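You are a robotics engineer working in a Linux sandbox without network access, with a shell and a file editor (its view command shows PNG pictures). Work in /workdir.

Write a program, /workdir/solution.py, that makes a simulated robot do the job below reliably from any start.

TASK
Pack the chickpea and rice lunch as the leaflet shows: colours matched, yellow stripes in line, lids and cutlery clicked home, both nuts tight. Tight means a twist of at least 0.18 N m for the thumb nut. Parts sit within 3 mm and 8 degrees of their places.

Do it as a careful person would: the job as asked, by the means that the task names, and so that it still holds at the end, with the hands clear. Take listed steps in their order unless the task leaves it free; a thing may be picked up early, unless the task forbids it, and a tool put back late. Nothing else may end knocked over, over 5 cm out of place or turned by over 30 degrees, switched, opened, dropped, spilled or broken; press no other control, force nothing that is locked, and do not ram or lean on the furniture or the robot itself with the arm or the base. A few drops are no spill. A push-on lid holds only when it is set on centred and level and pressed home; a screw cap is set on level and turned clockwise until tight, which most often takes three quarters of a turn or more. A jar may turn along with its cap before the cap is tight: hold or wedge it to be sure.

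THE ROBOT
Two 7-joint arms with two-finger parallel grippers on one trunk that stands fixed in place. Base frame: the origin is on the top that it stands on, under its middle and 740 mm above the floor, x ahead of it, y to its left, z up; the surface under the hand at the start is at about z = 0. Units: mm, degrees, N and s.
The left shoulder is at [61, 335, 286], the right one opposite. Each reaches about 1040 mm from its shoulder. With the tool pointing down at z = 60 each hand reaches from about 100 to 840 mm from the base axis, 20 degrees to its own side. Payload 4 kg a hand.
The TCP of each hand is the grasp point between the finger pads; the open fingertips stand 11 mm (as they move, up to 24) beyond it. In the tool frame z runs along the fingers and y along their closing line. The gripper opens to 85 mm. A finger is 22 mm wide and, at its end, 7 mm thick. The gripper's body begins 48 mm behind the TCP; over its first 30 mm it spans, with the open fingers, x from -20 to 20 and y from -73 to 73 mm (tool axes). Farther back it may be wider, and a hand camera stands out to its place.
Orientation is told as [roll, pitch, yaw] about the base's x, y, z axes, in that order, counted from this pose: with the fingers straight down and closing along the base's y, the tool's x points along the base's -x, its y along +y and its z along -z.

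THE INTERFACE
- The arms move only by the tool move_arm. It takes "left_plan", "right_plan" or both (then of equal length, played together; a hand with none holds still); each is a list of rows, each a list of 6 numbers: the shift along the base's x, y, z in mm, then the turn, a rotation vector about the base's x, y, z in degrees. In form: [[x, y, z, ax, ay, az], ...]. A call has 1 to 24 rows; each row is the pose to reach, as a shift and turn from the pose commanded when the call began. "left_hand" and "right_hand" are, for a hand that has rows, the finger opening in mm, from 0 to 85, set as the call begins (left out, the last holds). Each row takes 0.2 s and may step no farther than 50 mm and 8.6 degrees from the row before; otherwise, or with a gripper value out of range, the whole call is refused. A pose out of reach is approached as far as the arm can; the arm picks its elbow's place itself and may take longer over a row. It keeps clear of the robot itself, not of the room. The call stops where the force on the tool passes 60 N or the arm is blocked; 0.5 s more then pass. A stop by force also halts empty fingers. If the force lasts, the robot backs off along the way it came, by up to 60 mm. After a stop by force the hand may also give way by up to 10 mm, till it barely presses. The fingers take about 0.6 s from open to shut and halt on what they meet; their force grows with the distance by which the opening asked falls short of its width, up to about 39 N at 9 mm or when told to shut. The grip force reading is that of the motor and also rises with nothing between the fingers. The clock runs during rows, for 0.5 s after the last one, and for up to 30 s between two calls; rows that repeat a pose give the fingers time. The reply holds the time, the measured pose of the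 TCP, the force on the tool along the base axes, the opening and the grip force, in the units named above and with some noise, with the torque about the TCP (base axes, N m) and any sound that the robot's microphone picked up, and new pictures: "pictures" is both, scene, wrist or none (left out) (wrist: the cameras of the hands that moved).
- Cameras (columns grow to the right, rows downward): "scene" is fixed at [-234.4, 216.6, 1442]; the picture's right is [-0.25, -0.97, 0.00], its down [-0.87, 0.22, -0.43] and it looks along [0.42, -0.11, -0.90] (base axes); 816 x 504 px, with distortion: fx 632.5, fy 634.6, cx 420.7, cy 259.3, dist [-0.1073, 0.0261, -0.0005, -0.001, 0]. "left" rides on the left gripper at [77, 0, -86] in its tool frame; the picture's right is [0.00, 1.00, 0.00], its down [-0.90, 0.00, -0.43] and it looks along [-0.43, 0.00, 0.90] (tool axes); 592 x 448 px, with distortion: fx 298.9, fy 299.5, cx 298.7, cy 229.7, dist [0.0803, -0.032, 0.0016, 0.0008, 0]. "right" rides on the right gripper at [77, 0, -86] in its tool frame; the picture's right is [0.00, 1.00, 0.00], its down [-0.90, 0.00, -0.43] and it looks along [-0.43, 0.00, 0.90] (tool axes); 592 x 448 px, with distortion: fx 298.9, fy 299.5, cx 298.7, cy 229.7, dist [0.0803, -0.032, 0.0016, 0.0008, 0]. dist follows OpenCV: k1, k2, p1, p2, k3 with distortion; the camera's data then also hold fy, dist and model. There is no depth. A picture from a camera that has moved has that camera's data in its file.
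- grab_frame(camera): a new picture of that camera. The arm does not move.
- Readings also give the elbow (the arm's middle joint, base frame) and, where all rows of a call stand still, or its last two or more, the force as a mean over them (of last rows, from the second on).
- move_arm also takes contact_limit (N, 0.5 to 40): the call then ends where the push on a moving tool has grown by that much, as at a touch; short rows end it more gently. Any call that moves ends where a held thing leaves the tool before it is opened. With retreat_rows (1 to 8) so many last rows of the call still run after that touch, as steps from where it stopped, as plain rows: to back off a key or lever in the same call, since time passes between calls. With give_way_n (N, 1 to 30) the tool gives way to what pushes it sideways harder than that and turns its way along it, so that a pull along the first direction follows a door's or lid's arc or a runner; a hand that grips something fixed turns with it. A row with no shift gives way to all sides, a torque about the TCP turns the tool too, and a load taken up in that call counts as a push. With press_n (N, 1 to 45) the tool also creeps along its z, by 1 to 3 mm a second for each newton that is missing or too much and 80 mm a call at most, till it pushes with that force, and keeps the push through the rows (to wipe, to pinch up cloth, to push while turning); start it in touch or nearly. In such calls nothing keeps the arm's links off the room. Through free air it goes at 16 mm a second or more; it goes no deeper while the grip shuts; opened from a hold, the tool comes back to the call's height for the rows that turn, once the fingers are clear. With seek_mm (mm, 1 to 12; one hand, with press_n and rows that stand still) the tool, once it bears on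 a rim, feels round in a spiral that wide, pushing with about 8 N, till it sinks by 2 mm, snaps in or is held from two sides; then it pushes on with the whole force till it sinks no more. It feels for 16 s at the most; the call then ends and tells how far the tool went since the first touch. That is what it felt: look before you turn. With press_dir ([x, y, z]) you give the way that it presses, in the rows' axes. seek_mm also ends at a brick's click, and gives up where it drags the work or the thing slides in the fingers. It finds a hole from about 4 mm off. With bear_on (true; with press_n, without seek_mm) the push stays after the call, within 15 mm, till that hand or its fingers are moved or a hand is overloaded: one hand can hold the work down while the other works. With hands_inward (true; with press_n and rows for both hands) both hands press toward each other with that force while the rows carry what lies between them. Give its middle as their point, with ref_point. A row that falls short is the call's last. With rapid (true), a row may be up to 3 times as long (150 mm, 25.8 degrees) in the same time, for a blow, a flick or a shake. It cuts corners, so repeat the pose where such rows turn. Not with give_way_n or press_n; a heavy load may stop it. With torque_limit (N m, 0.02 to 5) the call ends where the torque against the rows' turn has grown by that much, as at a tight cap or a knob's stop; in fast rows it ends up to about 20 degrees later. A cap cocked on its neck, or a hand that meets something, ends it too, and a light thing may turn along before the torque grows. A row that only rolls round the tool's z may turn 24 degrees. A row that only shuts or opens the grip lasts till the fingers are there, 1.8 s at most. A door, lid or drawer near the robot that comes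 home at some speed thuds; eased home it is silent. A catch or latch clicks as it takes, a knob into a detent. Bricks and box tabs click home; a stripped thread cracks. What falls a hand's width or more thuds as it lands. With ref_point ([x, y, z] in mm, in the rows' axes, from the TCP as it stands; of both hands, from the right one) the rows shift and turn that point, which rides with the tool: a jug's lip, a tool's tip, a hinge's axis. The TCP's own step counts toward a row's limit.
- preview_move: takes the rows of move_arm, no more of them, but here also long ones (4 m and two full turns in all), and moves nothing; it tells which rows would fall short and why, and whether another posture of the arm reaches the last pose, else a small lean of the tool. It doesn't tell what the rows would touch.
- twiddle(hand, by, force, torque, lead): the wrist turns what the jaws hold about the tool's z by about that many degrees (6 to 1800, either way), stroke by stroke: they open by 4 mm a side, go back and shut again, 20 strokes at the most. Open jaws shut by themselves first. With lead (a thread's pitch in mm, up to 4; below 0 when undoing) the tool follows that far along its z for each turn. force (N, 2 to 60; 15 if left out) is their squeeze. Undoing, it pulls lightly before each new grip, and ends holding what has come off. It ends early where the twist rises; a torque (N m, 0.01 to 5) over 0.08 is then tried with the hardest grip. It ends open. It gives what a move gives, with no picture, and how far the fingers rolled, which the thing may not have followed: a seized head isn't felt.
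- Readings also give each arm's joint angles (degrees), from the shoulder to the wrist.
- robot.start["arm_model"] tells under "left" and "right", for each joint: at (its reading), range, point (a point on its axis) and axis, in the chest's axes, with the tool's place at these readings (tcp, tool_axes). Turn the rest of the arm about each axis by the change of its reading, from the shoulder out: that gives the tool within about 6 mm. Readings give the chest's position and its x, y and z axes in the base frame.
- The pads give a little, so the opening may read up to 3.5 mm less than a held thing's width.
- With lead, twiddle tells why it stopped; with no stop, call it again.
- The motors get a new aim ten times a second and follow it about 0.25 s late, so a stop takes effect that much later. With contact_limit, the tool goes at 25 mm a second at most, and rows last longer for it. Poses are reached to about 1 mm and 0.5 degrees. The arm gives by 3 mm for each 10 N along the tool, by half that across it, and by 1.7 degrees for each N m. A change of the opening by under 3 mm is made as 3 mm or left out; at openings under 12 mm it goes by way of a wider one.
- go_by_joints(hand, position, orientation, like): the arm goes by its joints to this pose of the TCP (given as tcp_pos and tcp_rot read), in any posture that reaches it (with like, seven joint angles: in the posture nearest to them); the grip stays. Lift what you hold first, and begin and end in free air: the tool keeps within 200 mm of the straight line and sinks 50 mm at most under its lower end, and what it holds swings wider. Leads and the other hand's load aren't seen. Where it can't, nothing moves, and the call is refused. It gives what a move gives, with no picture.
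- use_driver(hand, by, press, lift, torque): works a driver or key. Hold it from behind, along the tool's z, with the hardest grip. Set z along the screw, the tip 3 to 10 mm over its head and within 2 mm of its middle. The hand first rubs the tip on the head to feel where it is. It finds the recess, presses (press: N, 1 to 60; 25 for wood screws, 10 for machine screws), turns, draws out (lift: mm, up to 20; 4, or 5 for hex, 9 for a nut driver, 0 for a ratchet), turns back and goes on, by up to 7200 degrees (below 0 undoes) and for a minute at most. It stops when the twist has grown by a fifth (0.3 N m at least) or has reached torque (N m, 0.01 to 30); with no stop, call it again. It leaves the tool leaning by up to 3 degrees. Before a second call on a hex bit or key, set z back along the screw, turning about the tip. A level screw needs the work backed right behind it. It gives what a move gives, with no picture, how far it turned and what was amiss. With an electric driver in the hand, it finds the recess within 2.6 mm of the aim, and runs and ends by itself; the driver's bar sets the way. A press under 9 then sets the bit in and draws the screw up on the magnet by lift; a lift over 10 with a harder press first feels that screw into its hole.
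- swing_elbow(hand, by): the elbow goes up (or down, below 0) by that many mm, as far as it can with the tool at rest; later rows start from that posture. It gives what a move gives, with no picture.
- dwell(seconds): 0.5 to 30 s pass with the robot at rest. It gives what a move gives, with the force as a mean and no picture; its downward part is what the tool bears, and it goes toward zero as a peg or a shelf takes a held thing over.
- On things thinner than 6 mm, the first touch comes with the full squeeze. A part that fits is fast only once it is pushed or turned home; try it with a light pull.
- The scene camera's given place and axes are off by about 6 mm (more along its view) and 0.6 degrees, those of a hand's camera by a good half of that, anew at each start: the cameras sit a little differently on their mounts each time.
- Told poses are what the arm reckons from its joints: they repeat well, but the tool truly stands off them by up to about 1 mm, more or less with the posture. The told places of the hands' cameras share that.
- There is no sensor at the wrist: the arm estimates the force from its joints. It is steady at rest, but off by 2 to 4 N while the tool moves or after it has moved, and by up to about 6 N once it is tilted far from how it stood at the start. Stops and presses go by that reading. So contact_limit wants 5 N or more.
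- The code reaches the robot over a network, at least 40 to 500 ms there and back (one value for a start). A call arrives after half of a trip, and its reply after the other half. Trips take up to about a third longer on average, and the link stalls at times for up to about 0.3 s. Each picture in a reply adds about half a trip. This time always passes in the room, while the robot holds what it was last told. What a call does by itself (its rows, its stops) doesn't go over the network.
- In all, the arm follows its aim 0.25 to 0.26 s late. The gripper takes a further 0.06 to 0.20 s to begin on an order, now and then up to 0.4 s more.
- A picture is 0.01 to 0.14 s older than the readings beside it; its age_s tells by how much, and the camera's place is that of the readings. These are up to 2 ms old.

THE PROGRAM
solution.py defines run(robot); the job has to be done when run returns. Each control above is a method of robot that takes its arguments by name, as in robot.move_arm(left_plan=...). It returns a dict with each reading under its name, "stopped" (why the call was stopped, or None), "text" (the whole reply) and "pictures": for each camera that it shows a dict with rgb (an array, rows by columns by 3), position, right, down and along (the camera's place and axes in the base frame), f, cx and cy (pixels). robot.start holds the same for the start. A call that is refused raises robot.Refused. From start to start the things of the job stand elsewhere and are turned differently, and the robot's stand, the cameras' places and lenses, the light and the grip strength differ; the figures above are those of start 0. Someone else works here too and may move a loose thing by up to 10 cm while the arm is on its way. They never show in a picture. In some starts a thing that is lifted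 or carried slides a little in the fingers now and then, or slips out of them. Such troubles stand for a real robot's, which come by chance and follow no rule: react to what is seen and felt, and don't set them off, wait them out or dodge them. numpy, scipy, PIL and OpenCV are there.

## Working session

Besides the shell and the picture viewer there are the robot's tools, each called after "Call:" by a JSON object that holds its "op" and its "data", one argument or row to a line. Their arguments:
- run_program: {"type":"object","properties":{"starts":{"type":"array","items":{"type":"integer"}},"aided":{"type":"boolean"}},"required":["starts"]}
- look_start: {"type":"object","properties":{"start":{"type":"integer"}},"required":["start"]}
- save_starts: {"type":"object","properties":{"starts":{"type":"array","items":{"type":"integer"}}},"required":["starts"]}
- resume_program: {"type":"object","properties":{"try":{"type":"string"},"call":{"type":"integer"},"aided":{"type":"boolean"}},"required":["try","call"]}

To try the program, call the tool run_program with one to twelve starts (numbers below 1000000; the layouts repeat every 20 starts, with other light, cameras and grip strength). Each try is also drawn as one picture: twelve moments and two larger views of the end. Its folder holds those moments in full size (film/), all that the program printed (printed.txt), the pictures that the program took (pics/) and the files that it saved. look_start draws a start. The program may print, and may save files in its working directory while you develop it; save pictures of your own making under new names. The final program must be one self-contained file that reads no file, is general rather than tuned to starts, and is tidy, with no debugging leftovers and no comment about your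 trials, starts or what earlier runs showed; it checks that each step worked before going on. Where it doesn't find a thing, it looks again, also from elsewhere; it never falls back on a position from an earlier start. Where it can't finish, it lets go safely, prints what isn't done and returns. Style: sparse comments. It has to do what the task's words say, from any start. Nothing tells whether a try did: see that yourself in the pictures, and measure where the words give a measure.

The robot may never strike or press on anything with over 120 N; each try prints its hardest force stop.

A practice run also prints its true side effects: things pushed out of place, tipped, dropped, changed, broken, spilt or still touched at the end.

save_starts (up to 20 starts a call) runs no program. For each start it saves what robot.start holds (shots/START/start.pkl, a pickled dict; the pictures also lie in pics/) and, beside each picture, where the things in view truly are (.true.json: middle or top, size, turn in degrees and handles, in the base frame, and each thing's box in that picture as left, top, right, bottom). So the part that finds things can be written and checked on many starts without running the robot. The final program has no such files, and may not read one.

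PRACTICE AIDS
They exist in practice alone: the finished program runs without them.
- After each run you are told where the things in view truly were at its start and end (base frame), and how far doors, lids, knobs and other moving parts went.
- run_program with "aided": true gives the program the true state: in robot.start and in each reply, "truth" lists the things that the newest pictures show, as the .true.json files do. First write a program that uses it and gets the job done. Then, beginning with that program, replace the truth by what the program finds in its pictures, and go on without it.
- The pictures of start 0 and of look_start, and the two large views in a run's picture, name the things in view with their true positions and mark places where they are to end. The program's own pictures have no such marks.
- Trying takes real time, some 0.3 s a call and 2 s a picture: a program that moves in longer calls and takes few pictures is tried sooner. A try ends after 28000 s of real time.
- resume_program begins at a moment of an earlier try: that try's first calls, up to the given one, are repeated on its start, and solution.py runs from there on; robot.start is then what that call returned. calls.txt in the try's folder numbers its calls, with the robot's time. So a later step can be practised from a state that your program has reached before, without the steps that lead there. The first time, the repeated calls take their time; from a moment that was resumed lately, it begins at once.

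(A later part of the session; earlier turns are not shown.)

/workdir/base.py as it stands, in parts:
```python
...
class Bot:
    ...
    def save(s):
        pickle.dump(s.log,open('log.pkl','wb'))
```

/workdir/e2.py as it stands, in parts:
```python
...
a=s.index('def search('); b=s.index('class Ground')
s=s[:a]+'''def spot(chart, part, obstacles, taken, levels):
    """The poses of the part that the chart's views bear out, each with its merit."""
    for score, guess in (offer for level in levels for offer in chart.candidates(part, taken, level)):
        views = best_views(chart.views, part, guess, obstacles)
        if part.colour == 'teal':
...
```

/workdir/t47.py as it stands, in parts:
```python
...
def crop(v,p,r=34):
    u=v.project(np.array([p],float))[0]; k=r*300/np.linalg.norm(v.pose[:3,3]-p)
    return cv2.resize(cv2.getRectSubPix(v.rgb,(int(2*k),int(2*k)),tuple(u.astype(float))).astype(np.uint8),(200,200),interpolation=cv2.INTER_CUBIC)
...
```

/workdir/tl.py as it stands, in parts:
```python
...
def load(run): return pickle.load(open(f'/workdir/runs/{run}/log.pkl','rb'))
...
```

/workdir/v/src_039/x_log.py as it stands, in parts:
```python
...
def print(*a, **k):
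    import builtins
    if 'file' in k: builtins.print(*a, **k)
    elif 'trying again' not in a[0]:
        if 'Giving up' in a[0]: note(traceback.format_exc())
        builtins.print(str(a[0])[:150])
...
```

View /workdir/runs/039_start19/film.png

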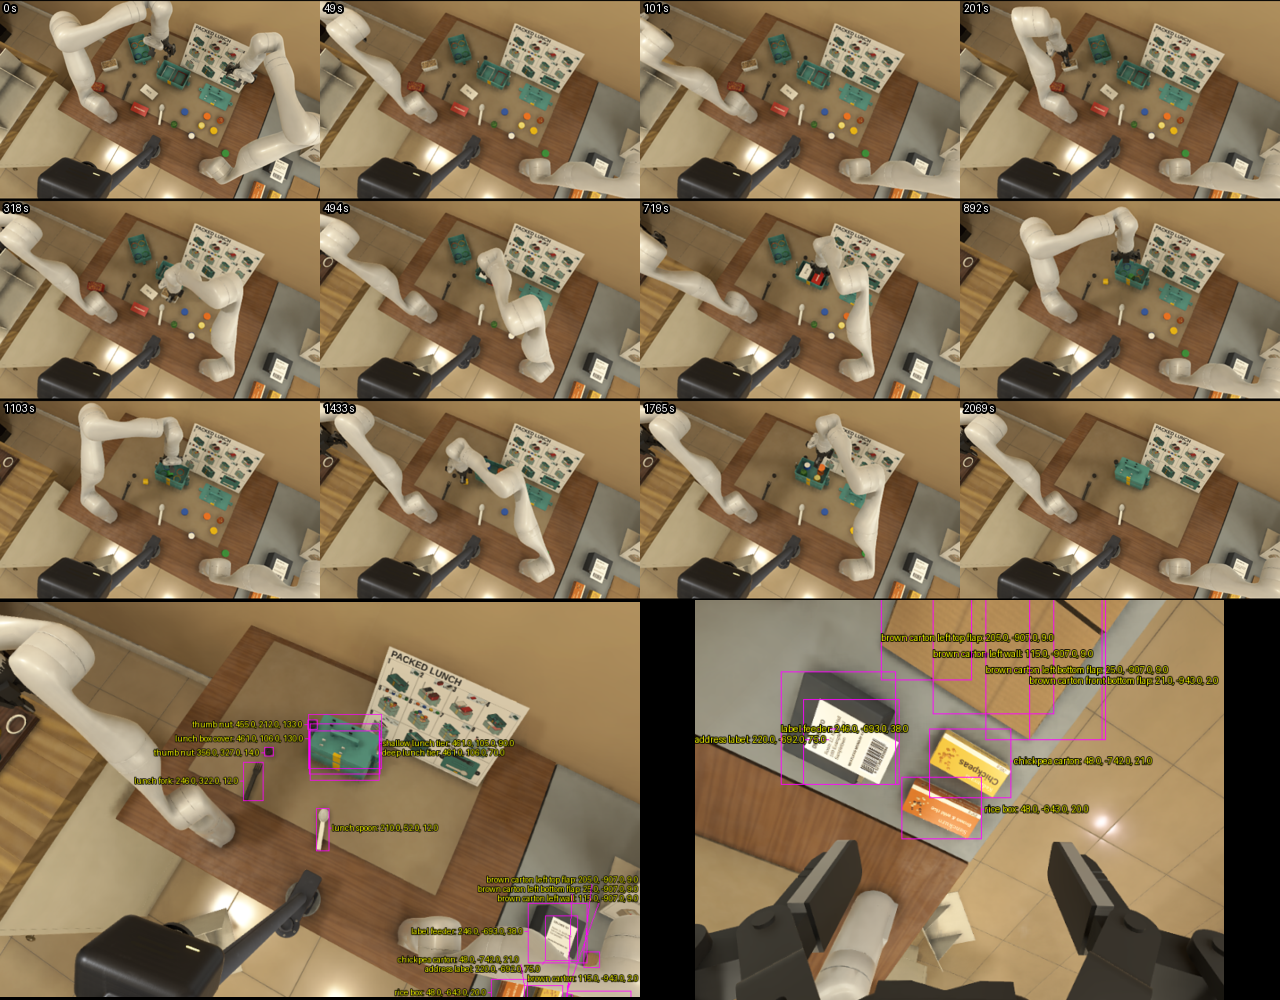

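```bash
cd /workdir && grep -l -i 'supper' -r shots start0 runs/*/*.txt runs/*/*.json 2>/dev/null | head -20; ls runs/039_start19 runs/039_start19/film; grep -n -i 'heard' runs/039_start19/replies.txt | grep -v snap | cut -c1-100 | head -20
```

```text
runs/039_start19:
calls.txt
film
film.png
log.txt
pics
printed.txt
replies.txt
solution.py
views.pkl

runs/039_start19/film:
00_0s.png
01_49s.png
02_101s.png
03_201s.png
04_318s.png
05_494s.png
06_719s.png
07_892s.png
08_1103s.png
09_1433s.png
10_1765s.png
11_2069s.png
2280:heard: thud
6417:heard: thud
9269:heard: thud
```

Call:
{"op": "look_start", "data": {
  "start": 19
}}

```text
t: 0.0
left_tcp_pos: [430.8, 160.5, 328.6]
left_tcp_rot: [0.0, 0.2, 0.1]
left_force: [0.0, 0.0, 0.0]
left_moment: [0.0, 0.0, 0.0]
left_finger_gap: 85.2
left_grip_force: 0.1
left_joint angles: [3.3, 15.9, -28.2, 85.9, 7.4, 80.3, 148.1]
left_elbow: [172.2, 329.9, 690.8]
right_tcp_pos: [491.4, -231.9, 293.6]
right_tcp_rot: [0.0, 0.0, 0.0]
right_force: [0.0, 0.0, 0.0]
right_moment: [0.0, 0.0, 0.0]
right_finger_gap: 85.2
right_grip_force: 0.0
right_joint angles: [-21.5, 28.1, -54.2, 84.3, 22.9, 79.2, 146.4]
right_elbow: [237.0, -409.3, 659.1]
chest position: [-0.1, 0.1, 285.9]
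chest axes: [[1.0, 0.0, 0.0], [0.0, 1.0, 0.0], [0.0, 0.0, 1.0]]
pictures: runs/040_start19/pics/000_scene.png, runs/040_start19/pics/000_right.png, runs/040_start19/pics/000_left.png
```

View /workdir/runs/040_start19/pics/000_scene.png

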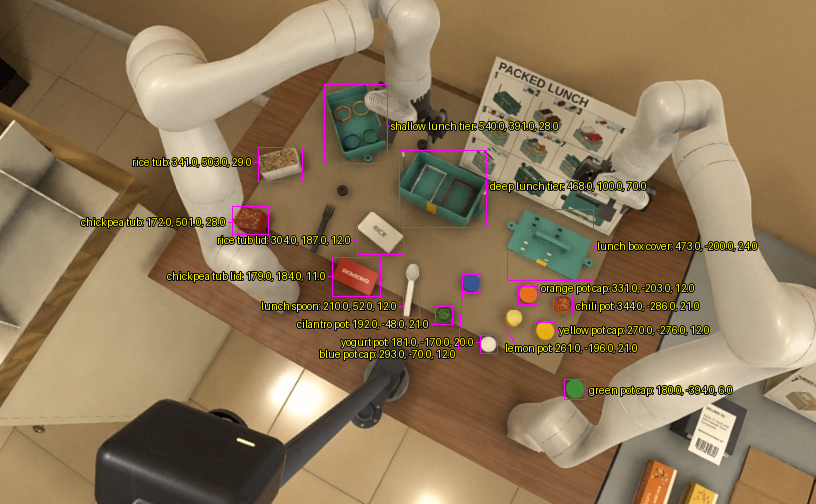

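```bash
cd /workdir; cat runs/040_start19/pics/000_scene.json | head -30; ls runs/040_start19/pics; ls shots | head -30; cat runs/039_start19/printed.txt
```

```text
{"position": [-5.6, -95.7, 1165.2], "right": [0.4699, -0.8827, 0.0], "down": [-0.8437, -0.4491, -0.294], "along": [0.2595, 0.1382, -0.9558], "f": 494.0, "cx": 420.7, "cy": 259.3, "fy": 495.6, "dist": [-0.1073, 0.0261, -0.0005, -0.001, 0], "model": "radial", "age_s": 0.02}000_left.json
000_left.png
000_right.json
000_right.png
000_scene.json
000_scene.png
0
1
10
11
12
13
14
15
16
17
18
19
2
3
4
5
6
7
8
9
Giving up: enough.
Not done: the spoon is not packed; the fork is not packed; the nut is not packed; the nut is not packed.
```

```bash
cd /workdir && python3 - <<'E'
from PIL import Image
fs=['06_719s','07_892s','08_1103s','09_1433s']
ims=[Image.open(f'runs/039_start19/film/{f}.png') for f in fs]
w,h=ims[0].size
S=Image.new('RGB',(2*w,2*h))
for k,i in enumerate(ims): S.paste(i,((k%2)*w,(k//2)*h))
S.save('v/a.png'); print(S.size)
E
sed -n '270,282p' runs/039_start19/log.txt | cut -c1-200; sed -n '435,445p' runs/039_start19/calls.txt | cut -c1-160
```

```text
(1280, 800)
  view 106 call 425 left [302.1 -201.1 146.7 y-2.7 t0.8] (-0.05 0.35 -0.19) [47, 52, -42, 68, 34, 73, 95]
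  view 107 call 428 left [251.2 -194.7 97.4 y-2.0 t0.8] (-0.03 -0.14 0.21) [62, 46, -15, 78, 14, 58, 102]
measure yellow pot [260.8 -194.8 6.1 y-3.1 t0.2] 0.91 [260.9 -194.9 6.0 y-2.0 t0.0] 0.91 True
  view 108 call 434 left [260.9 -195.2 40.4 y-2.1 t0.3] (-0.01 -0.30 -0.54) [62, 52, -13, 80, 13, 51, 103]
before [0.3 0.1 -0.0 y-0.3 t0.0] 0.67 False 0.62
grip yellow pot 37.90 31.20 [-0.4, -0.7, -2.5]
  view 109 call 435 left [260.9 -195.3 40.8 y-2.1 t0.1] (-0.01 -0.40 -0.14) [62, 51, -13, 80, 13, 51, 103]
held (-0.56 -0.09 -0.13)
  view 110 call 439 left [407.9 75.4 192.8 y151.6 t0.3] (-0.16 -0.15 0.02) [53, 24, 24, 100, -12, 58, 4]
  call 441 move_arm None ['heard: thud']
##### DROP yellow pot [398.4 90.2 168.4 y151.5 t7.4]
TROUBLE dropped on purpose
  view 111 call 443 left [398.1 90.1 270.5 y74.2 t0.3] (-0.16 -0.04 0.25) [40, 16, 6, 94, -1, 70, 72]
435 823.9 s move_arm
436 826.0 s move_arm
437 826.3 s preview_move
438 831.7 s move_arm
439 834.5 s move_arm
440 835.5 s move_arm
441 837.3 s move_arm
442 837.4 s preview_move
443 841.4 s move_arm
444 841.6 s preview_move
445 846.9 s move_arm
```

View /workdir/v/a.png

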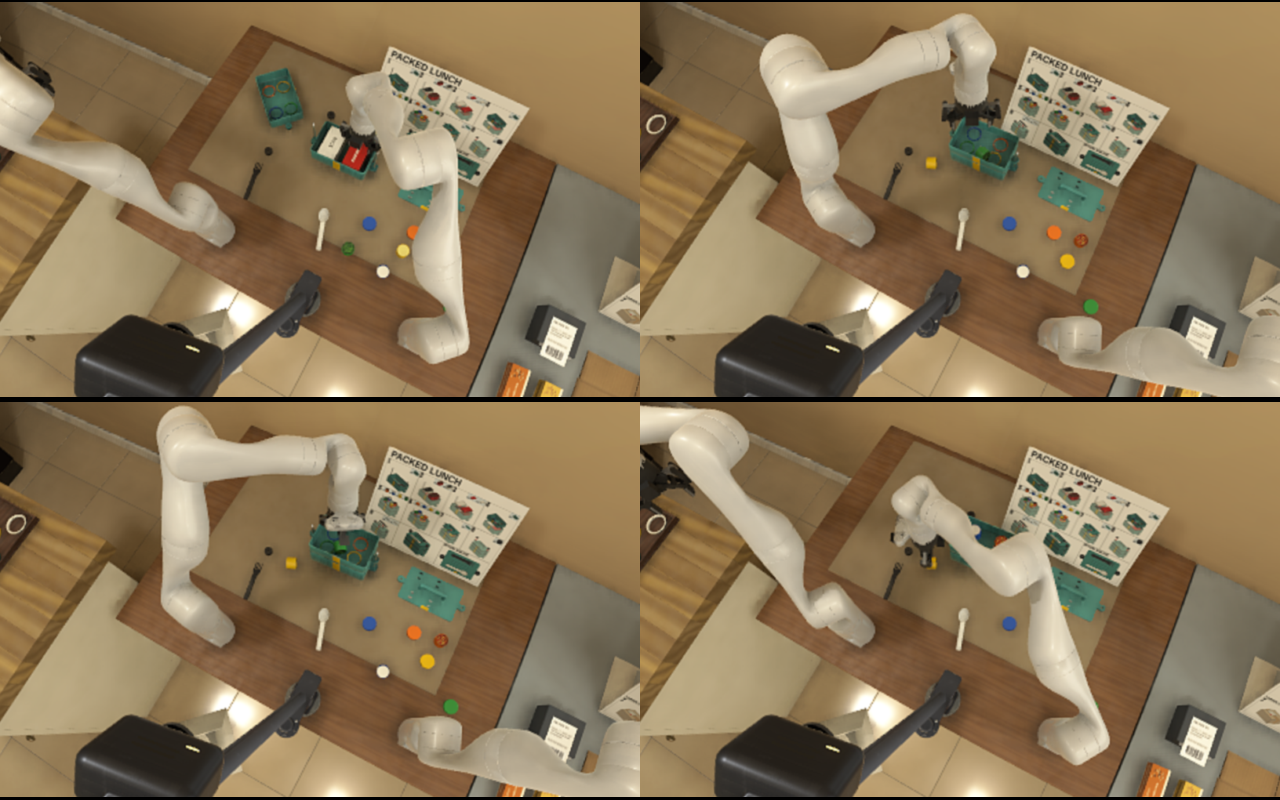

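```bash
cd /workdir && python3 - <<'E'
from PIL import Image
fs=['00_0s','01_49s','02_101s','03_201s','04_318s','05_494s']
ims=[Image.open(f'runs/039_start19/film/{f}.png').crop((0,0,400,400)) for f in fs]
w,h=ims[0].size
S=Image.new('RGB',(3*w,2*h))
for k,i in enumerate(ims): S.paste(i,((k%3)*w,(k//3)*h))
S.save('v/a.png'); print(S.size)
E
sed -n '78,96p' runs/039_start19/log.txt | cut -c1-200; sed -n '158,170p' runs/039_start19/calls.txt | cut -c1-160; grep -n -E '^16[0-9] ' runs/039_start19/replies.txt | cut -c1-200
```

```text
(1200, 800)
held (0.26 -0.40 0.11)
  view 46 call 150 right [524.3 142.5 204.1 y-0.1 t0.1] (0.09 -0.01 0.12) [37, 59, -33, 35, 28, 91, 125]
hold 0.60 (0.10 -0.07 -0.05) 0.62 (0.08 -0.01 -0.62) 0.16 0.72
box [462.9 104.2 6.0 y-89.1 t0.0] [-4.6 -5.4 0.0 y0.3 t0.0] 0.65
  view 47 call 153 right [483.0 146.9 72.1 y0.7 t0.1] (-0.25 -0.01 0.10) [43, 58, -14, 57, 13, 66, 125]
hold 0.57 (0.03 -0.06 -0.05) 0.58 (-0.46 -0.12 -0.19) 0.69 0.66
box [463.0 103.9 6.0 y-88.9 t0.0] [0.3 0.1 0.0 y0.2 t0.0] 0.55
guide deep [-0.0 -0.0 0.0 y-0.0 t0.0] 0.55
  hop 0 0 [-0.2 0.5 0.5 y-0.1 t0.1] [-0.3, 0.6, -0.5]
  down [-0.5 0.8 0.2 y-0.1 t0.1] [0.0, 0.6, 2.3]
  view 48 call 160 right [462.7 145.5 170.2 y0.7 t0.2] (0.25 -0.20 0.10) [43, 51, -16, 55, 12, 76, 124]
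box [463.6 103.7 6.0 y-88.8 t0.0] [0.2 0.5 -0.0 y0.1 t0.0] 0.72
RESULT white tub [-0.1 -0.0 0.0 y-0.2 t0.0] 0.79
===== red tub 6.62 left [-0.0 7.1 46.5 y-90.0 t20.0] 0.00 True
  call 166 move_arm None ['heard: thud']
  view 49 call 166 left [176.2 464.7 176.8 y-71.2 t25.0] (-0.17 -0.16 -0.20) [-61, 6, 22, 136, -22, 60, -9]
  view 50 call 168 left [163.5 515.6 104.8 y-71.3 t24.5] (-0.35 -0.19 -0.36) [-67, 24, 22, 134, -31, 49, 8]
measure red tub [175.0 500.4 5.6 y18.0 t7.6] 0.78 [169.3 501.1 6.0 y18.2 t0.0] 0.61 False
  view 51 call 174 left [166.4 507.1 51.7 y-71.8 t23.4] (-0.22 0.00 0.23) [-72, 32, 16, 138, -40, 37, 18]
158 335.3 s move_arm
159 335.4 s preview_move
160 337.2 s move_arm
161 338.0 s preview_move
162 343.7 s move_arm
163 349.1 s move_arm
164 349.9 s move_arm
165 350.0 s preview_move
166 353.8 s move_arm
167 353.9 s preview_move
168 355.7 s move_arm
169 356.4 s preview_move
170 357.6 s move_arm
2173:160 move_arm {'right_hand': 85.0, 'pictures': 'wrist'} => t: 337.2
2195:161 preview_move {} => every row is in reach
2196:162 move_arm {} => t: 343.7
2216:163 move_arm {} => t: 349.1
2236:164 move_arm {} => t: 349.9
2256:165 preview_move {} => every row is in reach
2257:166 move_arm {'left_hand': 85.0, 'pictures': 'wrist'} => t: 353.8
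2281:167 preview_move {} => every row is in reach
2282:168 move_arm {'pictures': 'wrist'} => t: 355.7
2304:169 preview_move {} => every row is in reach
```

View /workdir/v/a.png

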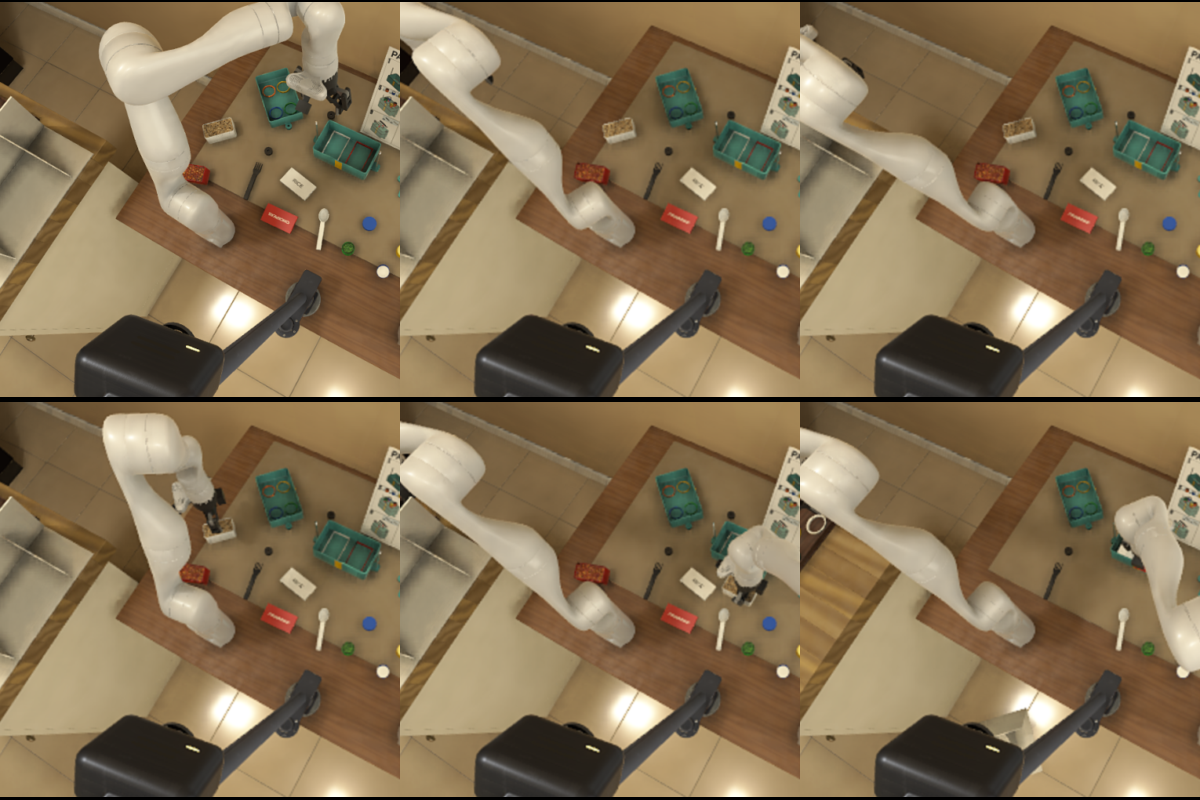

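```bash
cd /workdir && sed -n '2236,2280p' runs/039_start19/replies.txt | grep -E 'move_arm|left_|heard' | cut -c1-150; python3 - <<'E'
import json,glob,numpy as np
for st in range(20):
    seen={}
    for f in glob.glob(f'shots/{st}/**/*.true.json',recursive=True):
        d=json.load(open(f))
        if st==0 and not seen: print(str(d)[:400])
        for t in (d if isinstance(d,list) else d.get('things',d)):
            if isinstance(t,dict):
                m=t.get('middle') or t.get('top')
                if m and (m[1]>720 or m[1]<-560 or m[0]<60): seen[t['name']]=(m,t.get('size'),t.get('turn'))
    print(st,{k:v for k,v in seen.items() if v[0][2]>60})
E
```

```text
164 move_arm {} => t: 349.9
left_tcp_pos: [89.7, 789.7, 379.6]
left_tcp_rot: [0.1, -0.2, -120.1]
left_force: [0.6, -0.1, -1.7]
left_moment: [0.02, 0.14, 0.05]
left_finger_gap: 85.2
left_grip_force: 0.0
left_joint angles: [-73.1, 20.8, 21.3, 68.4, -7.4, 92.3, 32.9]
left_elbow: [98.9, 477.0, 678.0]
166 move_arm {'left_hand': 85.0, 'pictures': 'wrist'} => t: 353.8
left_tcp_pos: [176.2, 464.7, 176.8]
left_tcp_rot: [8.6, -23.6, -74.7]
left_force: [-1.1, 1.3, -2.0]
left_mean force: [-0.84, 0.98, -1.76]
left_moment: [-0.54, -0.03, -0.01]
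left_finger_gap: 85.2
left_grip_force: 0.1
left_joint angles: [-60.7, 6.5, 22.5, 135.6, -22.4, 59.5, -8.6]
left_elbow: [79.0, 376.1, 703.9]
heard: thud
{'time_s': 0.0, 'things': [{'name': 'deep lunch tier', 'centre': [473.0, 60.0, 70.0], 'size': [236.0, 116.0, 128.0], 'yaw': -90.0, 'tilt': 0, 'foot_top_z': [6.0, 134.0], 'box': [368, 207, 459, 273]}, {'name': 'rice tub', 'centre': [333.0, 495.0, 29.0], 'size': [52.0, 98.0, 46.0], 'yaw': -30.0, 'tilt': 0, 'foot_top_z': [6.0, 52.0], 'box': [225, 316, 269, 352]}, {'name': 'chickpea tub', 'centre': [5
{'time_s': 0.0, 'things': [{'name': 'deep lunch tier', 'centre': [473.0, 60.0, 70.0], 'size': [236.0, 116.0, 128.0], 'yaw': -90.0, 'tilt': 0, 'foot_top_z': [6.0, 134.0], 'box': [557, 94, 607, 212]}, {'name': 'rice tub', 'centre': [333.0, 495.0, 29.0], 'size': [52.0, 98.0, 46.0], 'yaw': -30.0, 'tilt': 0, 'foot_top_z': [6.0, 52.0]}, {'name': 'chickpea tub', 'centre': [536.0, 249.0, 29.0], 'size': [5
{'time_s': 0.0, 'things': [{'name': 'deep lunch tier', 'centre': [473.0, 60.0, 70.0], 'size': [236.0, 116.0, 128.0], 'yaw': -90.0, 'tilt': 0, 'foot_top_z': [6.0, 134.0], 'box': [69, 133, 341, 254]}, {'name': 'rice tub', 'centre': [333.0, 495.0, 29.0], 'size': [52.0, 98.0, 46.0], 'yaw': -30.0, 'tilt': 0, 'foot_top_z': [6.0, 52.0]}, {'name': 'chickpea tub', 'centre': [536.0, 249.0, 29.0], 'size': [5
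0 {}
1 {}
2 {}
3 {}
4 {}
5 {}
6 {}
7 {}
8 {}
9 {}
10 {}
11 {}
12 {}
13 {}
14 {}
15 {}
16 {}
17 {}
18 {}
19 {}
```

```bash
cd /workdir && python3 - <<'E'
from PIL import Image, ImageDraw
import glob
S=Image.new('RGB',(4*408,5*252))
for st in range(20):
    f=sorted(glob.glob(f'shots/{st}/**/*scene.png',recursive=True))[0]
    i=Image.open(f).convert('RGB').resize((408,252)); ImageDraw.Draw(i).text((4,4),str(st),fill=(255,0,0))
    S.paste(i,((st%4)*408,(st//4)*252))
S.save('v/a.png')
E
```

```text
(no output)
```

View /workdir/v/a.png

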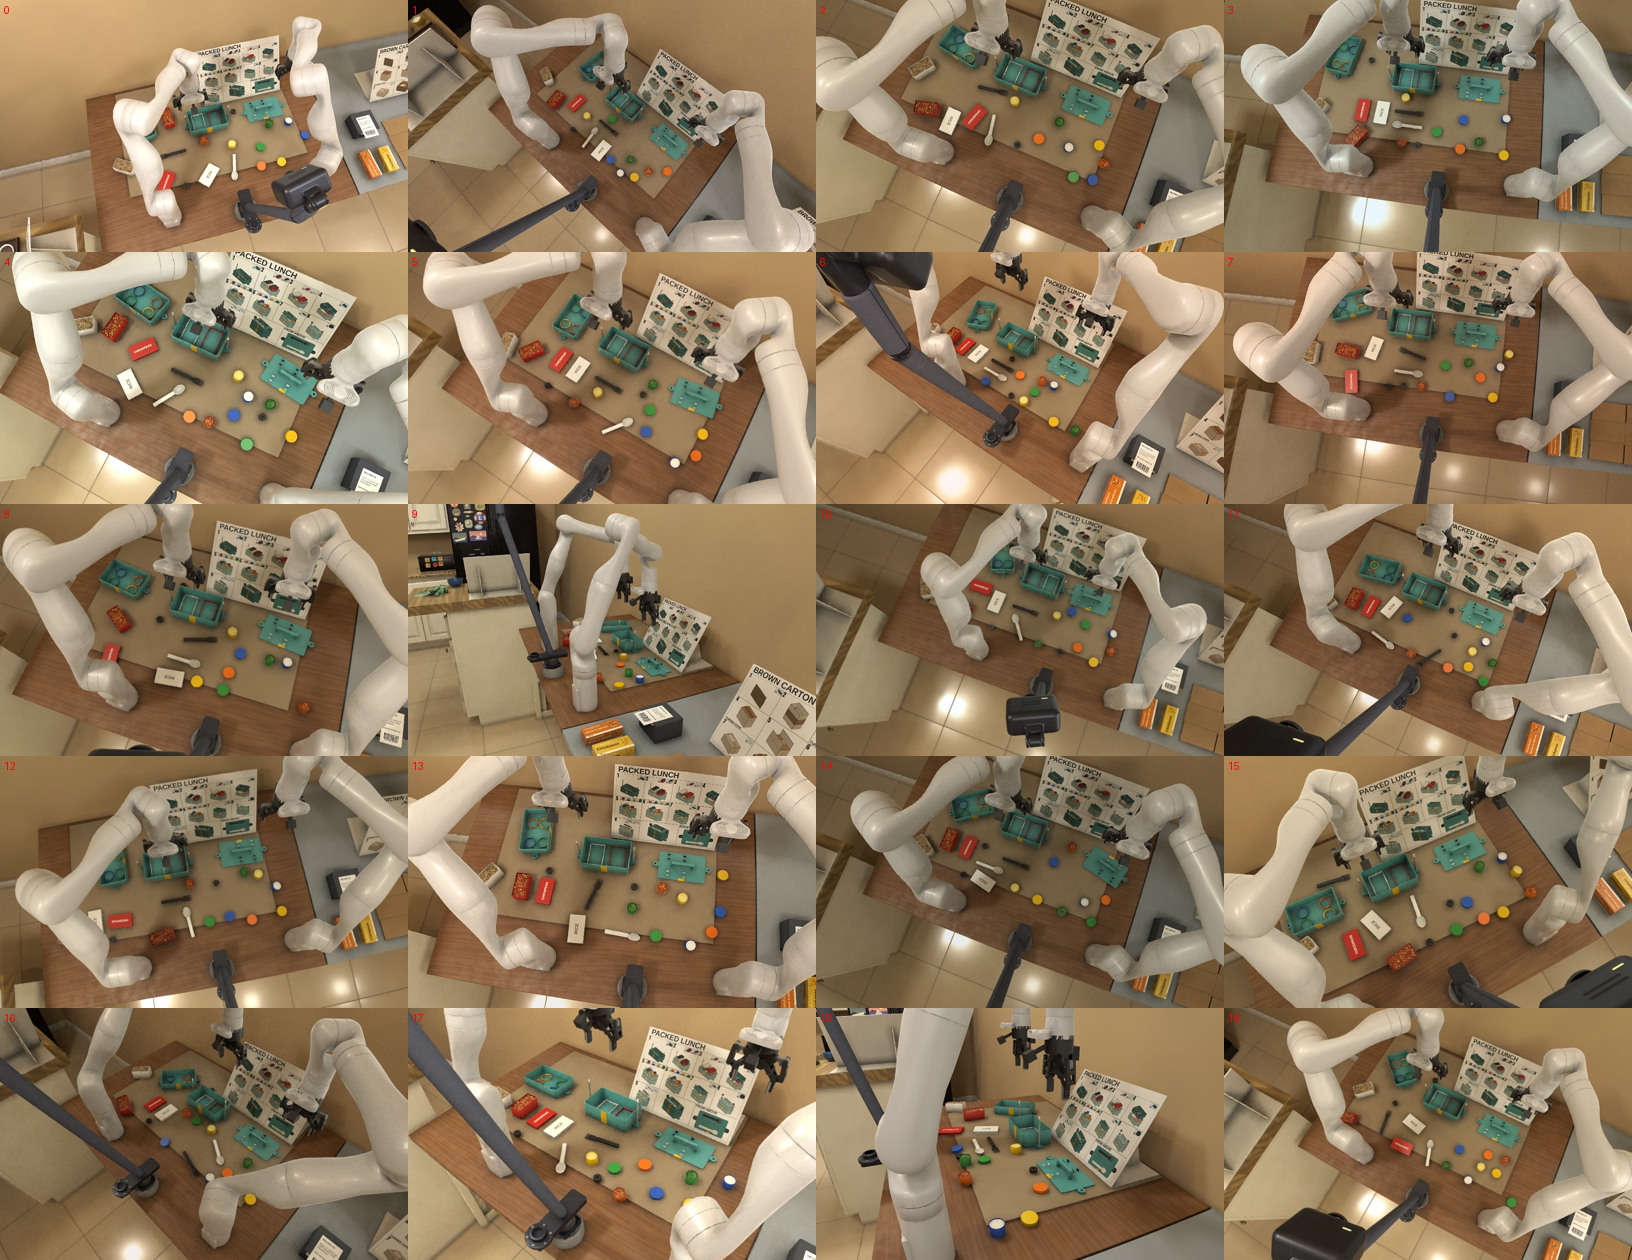

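```bash
cd /workdir && python3 - <<'E'
import json,glob,numpy as np
for st in range(20):
    seen={}
    for f in glob.glob(f'shots/{st}/**/*.true.json',recursive=True):
        for t in json.load(open(f))['things']:
            m=t.get('centre')
            if m and (m[1]>720 or m[1]<-560 or m[0]<60 or m[0]>620) and t.get('foot_top_z',[0,0])[1]>100: seen[t['name']]=(m,t.get('size'),t.get('yaw'),t.get('foot_top_z'))
            if t['name']=='deep lunch tier': deep=m
    print(st,deep[:2],seen)
E
```

```text
0 [473.0, 60.0] {}
1 [473.0, 160.0] {}
2 [473.0, 160.0] {}
3 [473.0, 160.0] {}
4 [464.0, 151.0] {}
5 [473.0, 160.0] {}
6 [415.0, 217.0] {}
7 [473.0, 160.0] {}
8 [475.0, 191.0] {}
9 [473.0, 160.0] {}
10 [472.0, 160.0] {}
11 [423.0, 110.0] {}
12 [473.0, 160.0] {}
13 [473.0, 160.0] {}
14 [473.0, 160.0] {}
15 [473.0, 60.0] {}
16 [473.0, 110.0] {}
17 [463.0, 182.0] {}
18 [473.0, 160.0] {}
19 [468.0, 100.0] {}
```

```bash
cd /workdir && python3 - <<'E'
from PIL import Image, ImageDraw
import glob
S=Image.new('RGB',(1500,1000))
for k,(st,box) in enumerate(((19,(0,60,250,390)),(9,(80,0,330,330)),(1,(0,0,250,330)),(16,(0,0,250,330)),(0,(0,254,250,504)),(18,(0,0,250,330)))):
    f=sorted(glob.glob(f'shots/{st}/**/*scene.png',recursive=True))[0]
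    i=Image.open(f).convert('RGB').crop(box); i=i.resize((i.width*2,i.height*2)).crop((0,0,500,500)); ImageDraw.Draw(i).text((4,4),str(st)+str(box),fill=(255,0,0))
    S.paste(i,((k%3)*500,(k//3)*500))
S.save('v/a.png')
E
```

```text
(no output)
```

View /workdir/v/a.png

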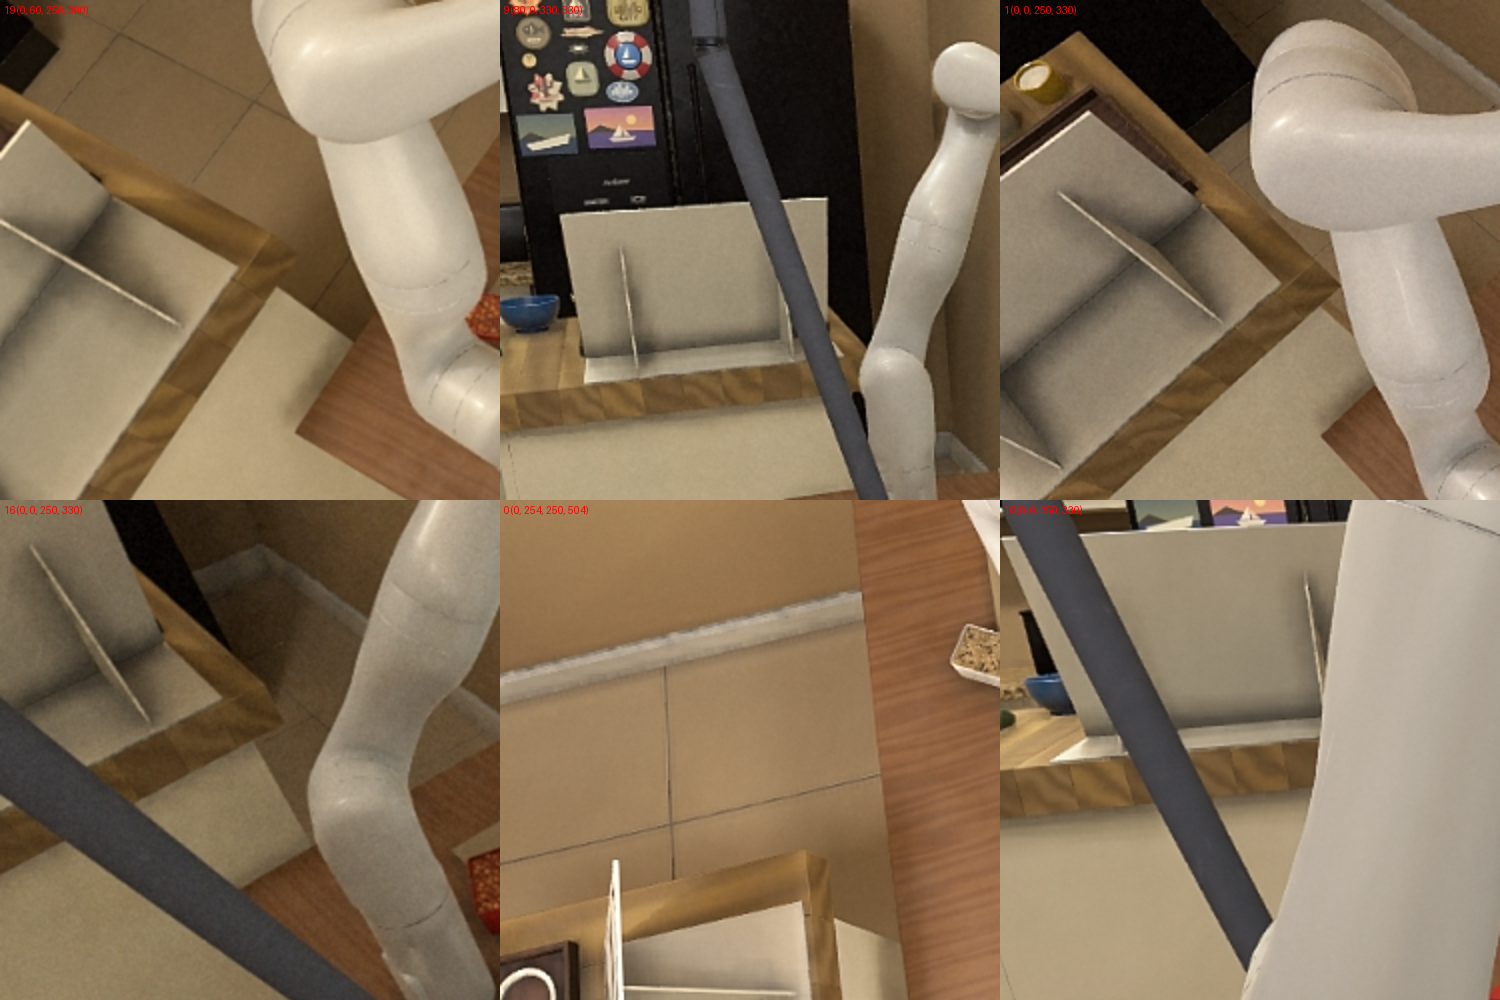

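View /workdir/runs/039_start11/film.png

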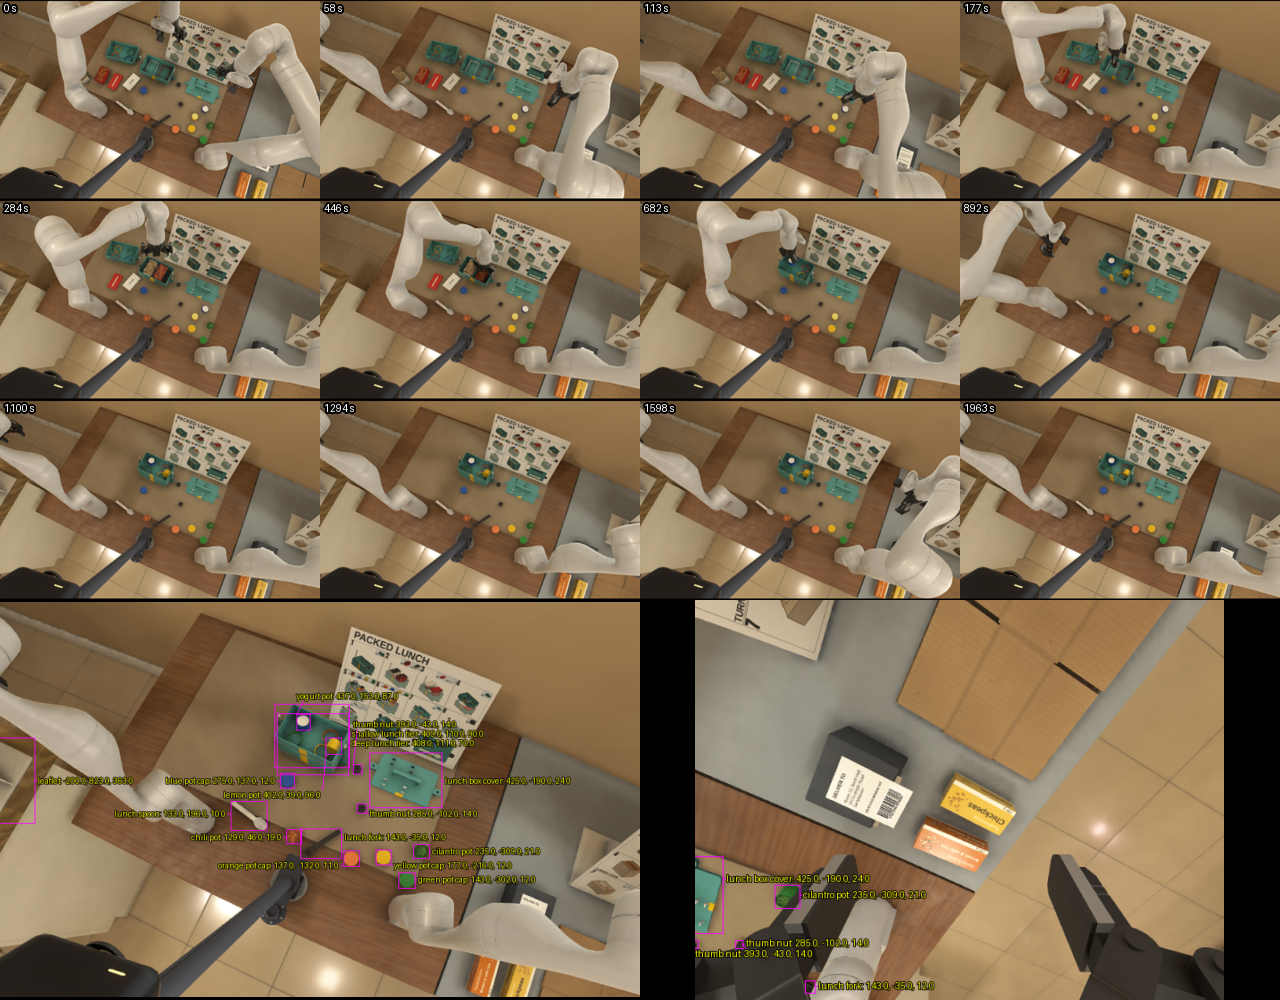

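```bash
cd /workdir && python3 - <<'E'
import json,glob,numpy as np,cv2
def bp(st,uv,z):
    c=json.load(open(sorted(glob.glob(f'shots/{st}/**/*scene.json',recursive=True))[0]))
    K=np.array([[c['f'],0,c['cx']],[0,c['fy'],c['cy']],[0,0,1.]])
    x,y=cv2.undistortPoints(np.array([[uv]],float),K,np.array(c['dist'],float))[0,0]
    d=x*np.array(c['right'])+y*np.array(c['down'])+np.array(c['along']); p=np.array(c['position'])
    return np.round(p+d*(z-p[2])/d[2])
for st,top,foot,base in ((19,(13,120),(55,158),(118,195)),(1,(44,56),(100,100),(140,142)),(0,(57,434),(60,480),(150,455)),(9,(244,99),(244,168),(250,178))):
    for z0 in (180,213,240):
        print(st,z0,bp(st,top,726-z0),bp(st,foot,z0),bp(st,base,z0))
E
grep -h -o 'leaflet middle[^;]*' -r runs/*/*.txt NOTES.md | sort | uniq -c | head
```

```text
19 180 [ 64. 660. 546.] [ 75. 930. 180.] [ 74. 723. 180.]
19 213 [ 67. 701. 513.] [ 73. 895. 213.] [ 71. 696. 213.]
19 240 [ 71. 734. 486.] [ 70. 867. 240.] [ 69. 673. 240.]
1 180 [ 76. 721. 546.] [  73. 1031.  180.] [ 69. 821. 180.]
1 213 [ 74. 775. 513.] [ 75. 988. 213.] [ 71. 785. 213.]
1 240 [ 72. 819. 486.] [ 76. 953. 240.] [ 72. 757. 240.]
0 180 [ 41. 686. 546.] [ 61. 875. 180.] [ 69. 691. 180.]
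0 213 [ 51. 703. 513.] [ 53. 858. 213.] [ 61. 678. 213.]
0 240 [ 60. 717. 486.] [ 47. 844. 240.] [ 54. 668. 240.]
9 180 [-34. 166. 546.] [  77. 1108.  180.] [ 71. 927. 180.]
9 213 [  9. 469. 513.] [ 56. 954. 213.] [ 51. 785. 213.]
9 240 [ 44. 717. 486.] [ 40. 829. 240.] [ 35. 668. 240.]
```

```bash
cd /workdir && sed -n '172,214p' src/geo.py; cat t7.py; python3 - <<'E'
import json,glob,numpy as np,cv2
def bp(st,uv,z):
    c=json.load(open(sorted(glob.glob(f'shots/{st}/**/*scene.json',recursive=True))[0]))
    K=np.array([[c['f'],0,c['cx']],[0,c['fy'],c['cy']],[0,0,1.]])
    x,y=cv2.undistortPoints(np.array([[uv]],float),K,np.array(c['dist'],float))[0,0]
    d=x*np.array(c['right'])+y*np.array(c['down'])+np.array(c['along']); p=np.array(c['position'])
    return np.round(p+d*(z-p[2])/d[2])
print('carton leaflet foot/top',bp(0,(737,200),0),bp(0,(758,103),290),bp(9,(605,500),0),bp(9,(692,320),290),bp(19,(765,385),0),bp(6,(722,395),0))
for st in range(20):
    f=sorted(glob.glob(f'shots/{st}/**/*scene.true.json',recursive=True))[0]
    T=json.load(open(f))['things']
    print(st,[(t['name'][:8],t['centre'][:2]) for t in T if t['centre'][0]<260 and 480<t['centre'][1]<800])
E
```

```text
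def block(x0, x1, y0, y1, z0, z1, colour=None, radius=0.3):
    return Solid(rounded(x1 - x0, y1 - y0, radius), z0, z1, colour, shift((x0 + x1) / 2, (y0 + y1) / 2))


def carried(solids, frame):
    """Copies of the solids in another frame."""
    frames = {id(s.at): frame @ s.at for s in solids}
    copies = [copy.copy(s) for s in solids]
    for solid in copies:
        solid.at, solid.middle = frames[id(solid.at)], apply(frame, solid.middle)
    return copies


def fingertip(gap):
    """How far the fingertips stand beyond the TCP."""
    return np.sqrt(57.5 ** 2 - (gap / 2 - 5.7) ** 2) - 33


@lru_cache(None)
def fingers(gap):
    """The solids of the hand that its camera can see, in the tool frame."""
    tip, half = fingertip(gap), gap / 2

    def side(profile, width):
        upright = np.array([[0, 0, 1, 0], [1, 0, 0, 0], [0, 1, 0, 0], [0, 0, 0, 1.0]])
        return [Solid(profile, -width / 2, width / 2, at=flip @ upright) for flip in (np.eye(4), turn(z=180))]

    return (side([(half, tip - 38), (half + 8, tip - 38), (half + 7, tip), (half, tip)], 22)
            + side([(half + 5, tip - 50), (half + 14, tip - 50), (half + 12, tip - 22), (half + 7, tip - 10),
                    (half + 5, tip - 10)], 16)
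            + side([(half + 2, tip - 52), (half + 28, tip - 58), (half + 31, tip - 50), (half + 13, tip - 32),
                    (half + 2, tip - 38)], 28)
            + side([(8, -84), (68, -92), (half + 31, tip - 52), (half + 2, tip - 42)], 28)
            + side([(7, -84), (20, -90), (half + 14, tip - 47), (half + 2, tip - 40)], 40)
            + [block(-22, 22, -40, 40, -90, -62)])


@lru_cache(None)
def gripper(gap):
    return fingers(gap) + [Solid(oval(78), -150, -76), Solid(oval(94), -330, -145), block(35, 106, -26, 26, -128, -66),
                           block(-58, -30, -15, 15, -128, -85), block(30, 70, -46, 46, -172, -145)]
from lib import *
import sys
from multiprocessing import Pool
class R: 
    start=pickle.load(open('shots/0/start.pkl','rb'))
def one(st):
    V,M=surveyviews(st); J=Packer(R); J.ground=Ground(Chart(V)); J.fixtures+=J.ground.leaflet; t0=time.time()
    for p,(n,pose) in zip(J.parts,pickle.load(open(f'v/found{st}.pkl','rb'))): p.pose=pose if tilt_of(pose)>5 else levelled(pose,MAT if pose[2,3]>1 else 0)
    out=[]
    for kinds in STEPS:
        while parts:=[p for p in J.loose() if p.kind in kinds]:
            cost,part,hand,grip,skew,seat=min((J.choose(p,J.hands) for p in parts),key=lambda c:c.cost)
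            if cost>2.5: out.append(f"{part.name}:{cost:.1f}"+(f"{hand.side[0]}{180-tilt_of(grip):.0f}+{tilt_of(skew):.0f}" if hand else "")+f"{np.round(part.pose[:2,3]).astype(int)}")
            J.busy=hand; part.pose=(seat or J.seats(part)[0]).pose; J.packed.append(part)
    return f"{st} {time.time()-t0:.0f}s "+' '.join(out)
if __name__=='__main__':
    for r in Pool(2).imap(one,list(map(int,sys.argv[1:])) or range(20)): print(r,flush=True)
carton leaflet foot/top [ 391. -835.    0.] [ 497. -804.  290.] [ 336. -772.    0.] [ 472. -760.  290.] [ 422. -813.    0.] [ 318. -681.    0.]
0 []
1 []
2 []
3 []
4 []
5 [('rice tub', [238.0, 605.0])]
6 [('rice tub', [227.0, 659.0]), ('chickpea', [249.0, 518.0])]
7 []
8 []
9 [('chickpea', [252.0, 482.0])]
10 [('rice tub', [253.0, 676.0])]
11 [('rice tub', [201.0, 534.0])]
12 [('rice tub', [253.0, 623.0])]
13 []
14 [('rice tub', [236.0, 559.0])]
15 []
16 []
17 []
18 [('rice tub', [240.0, 617.0])]
19 [('chickpea', [172.0, 501.0])]
```

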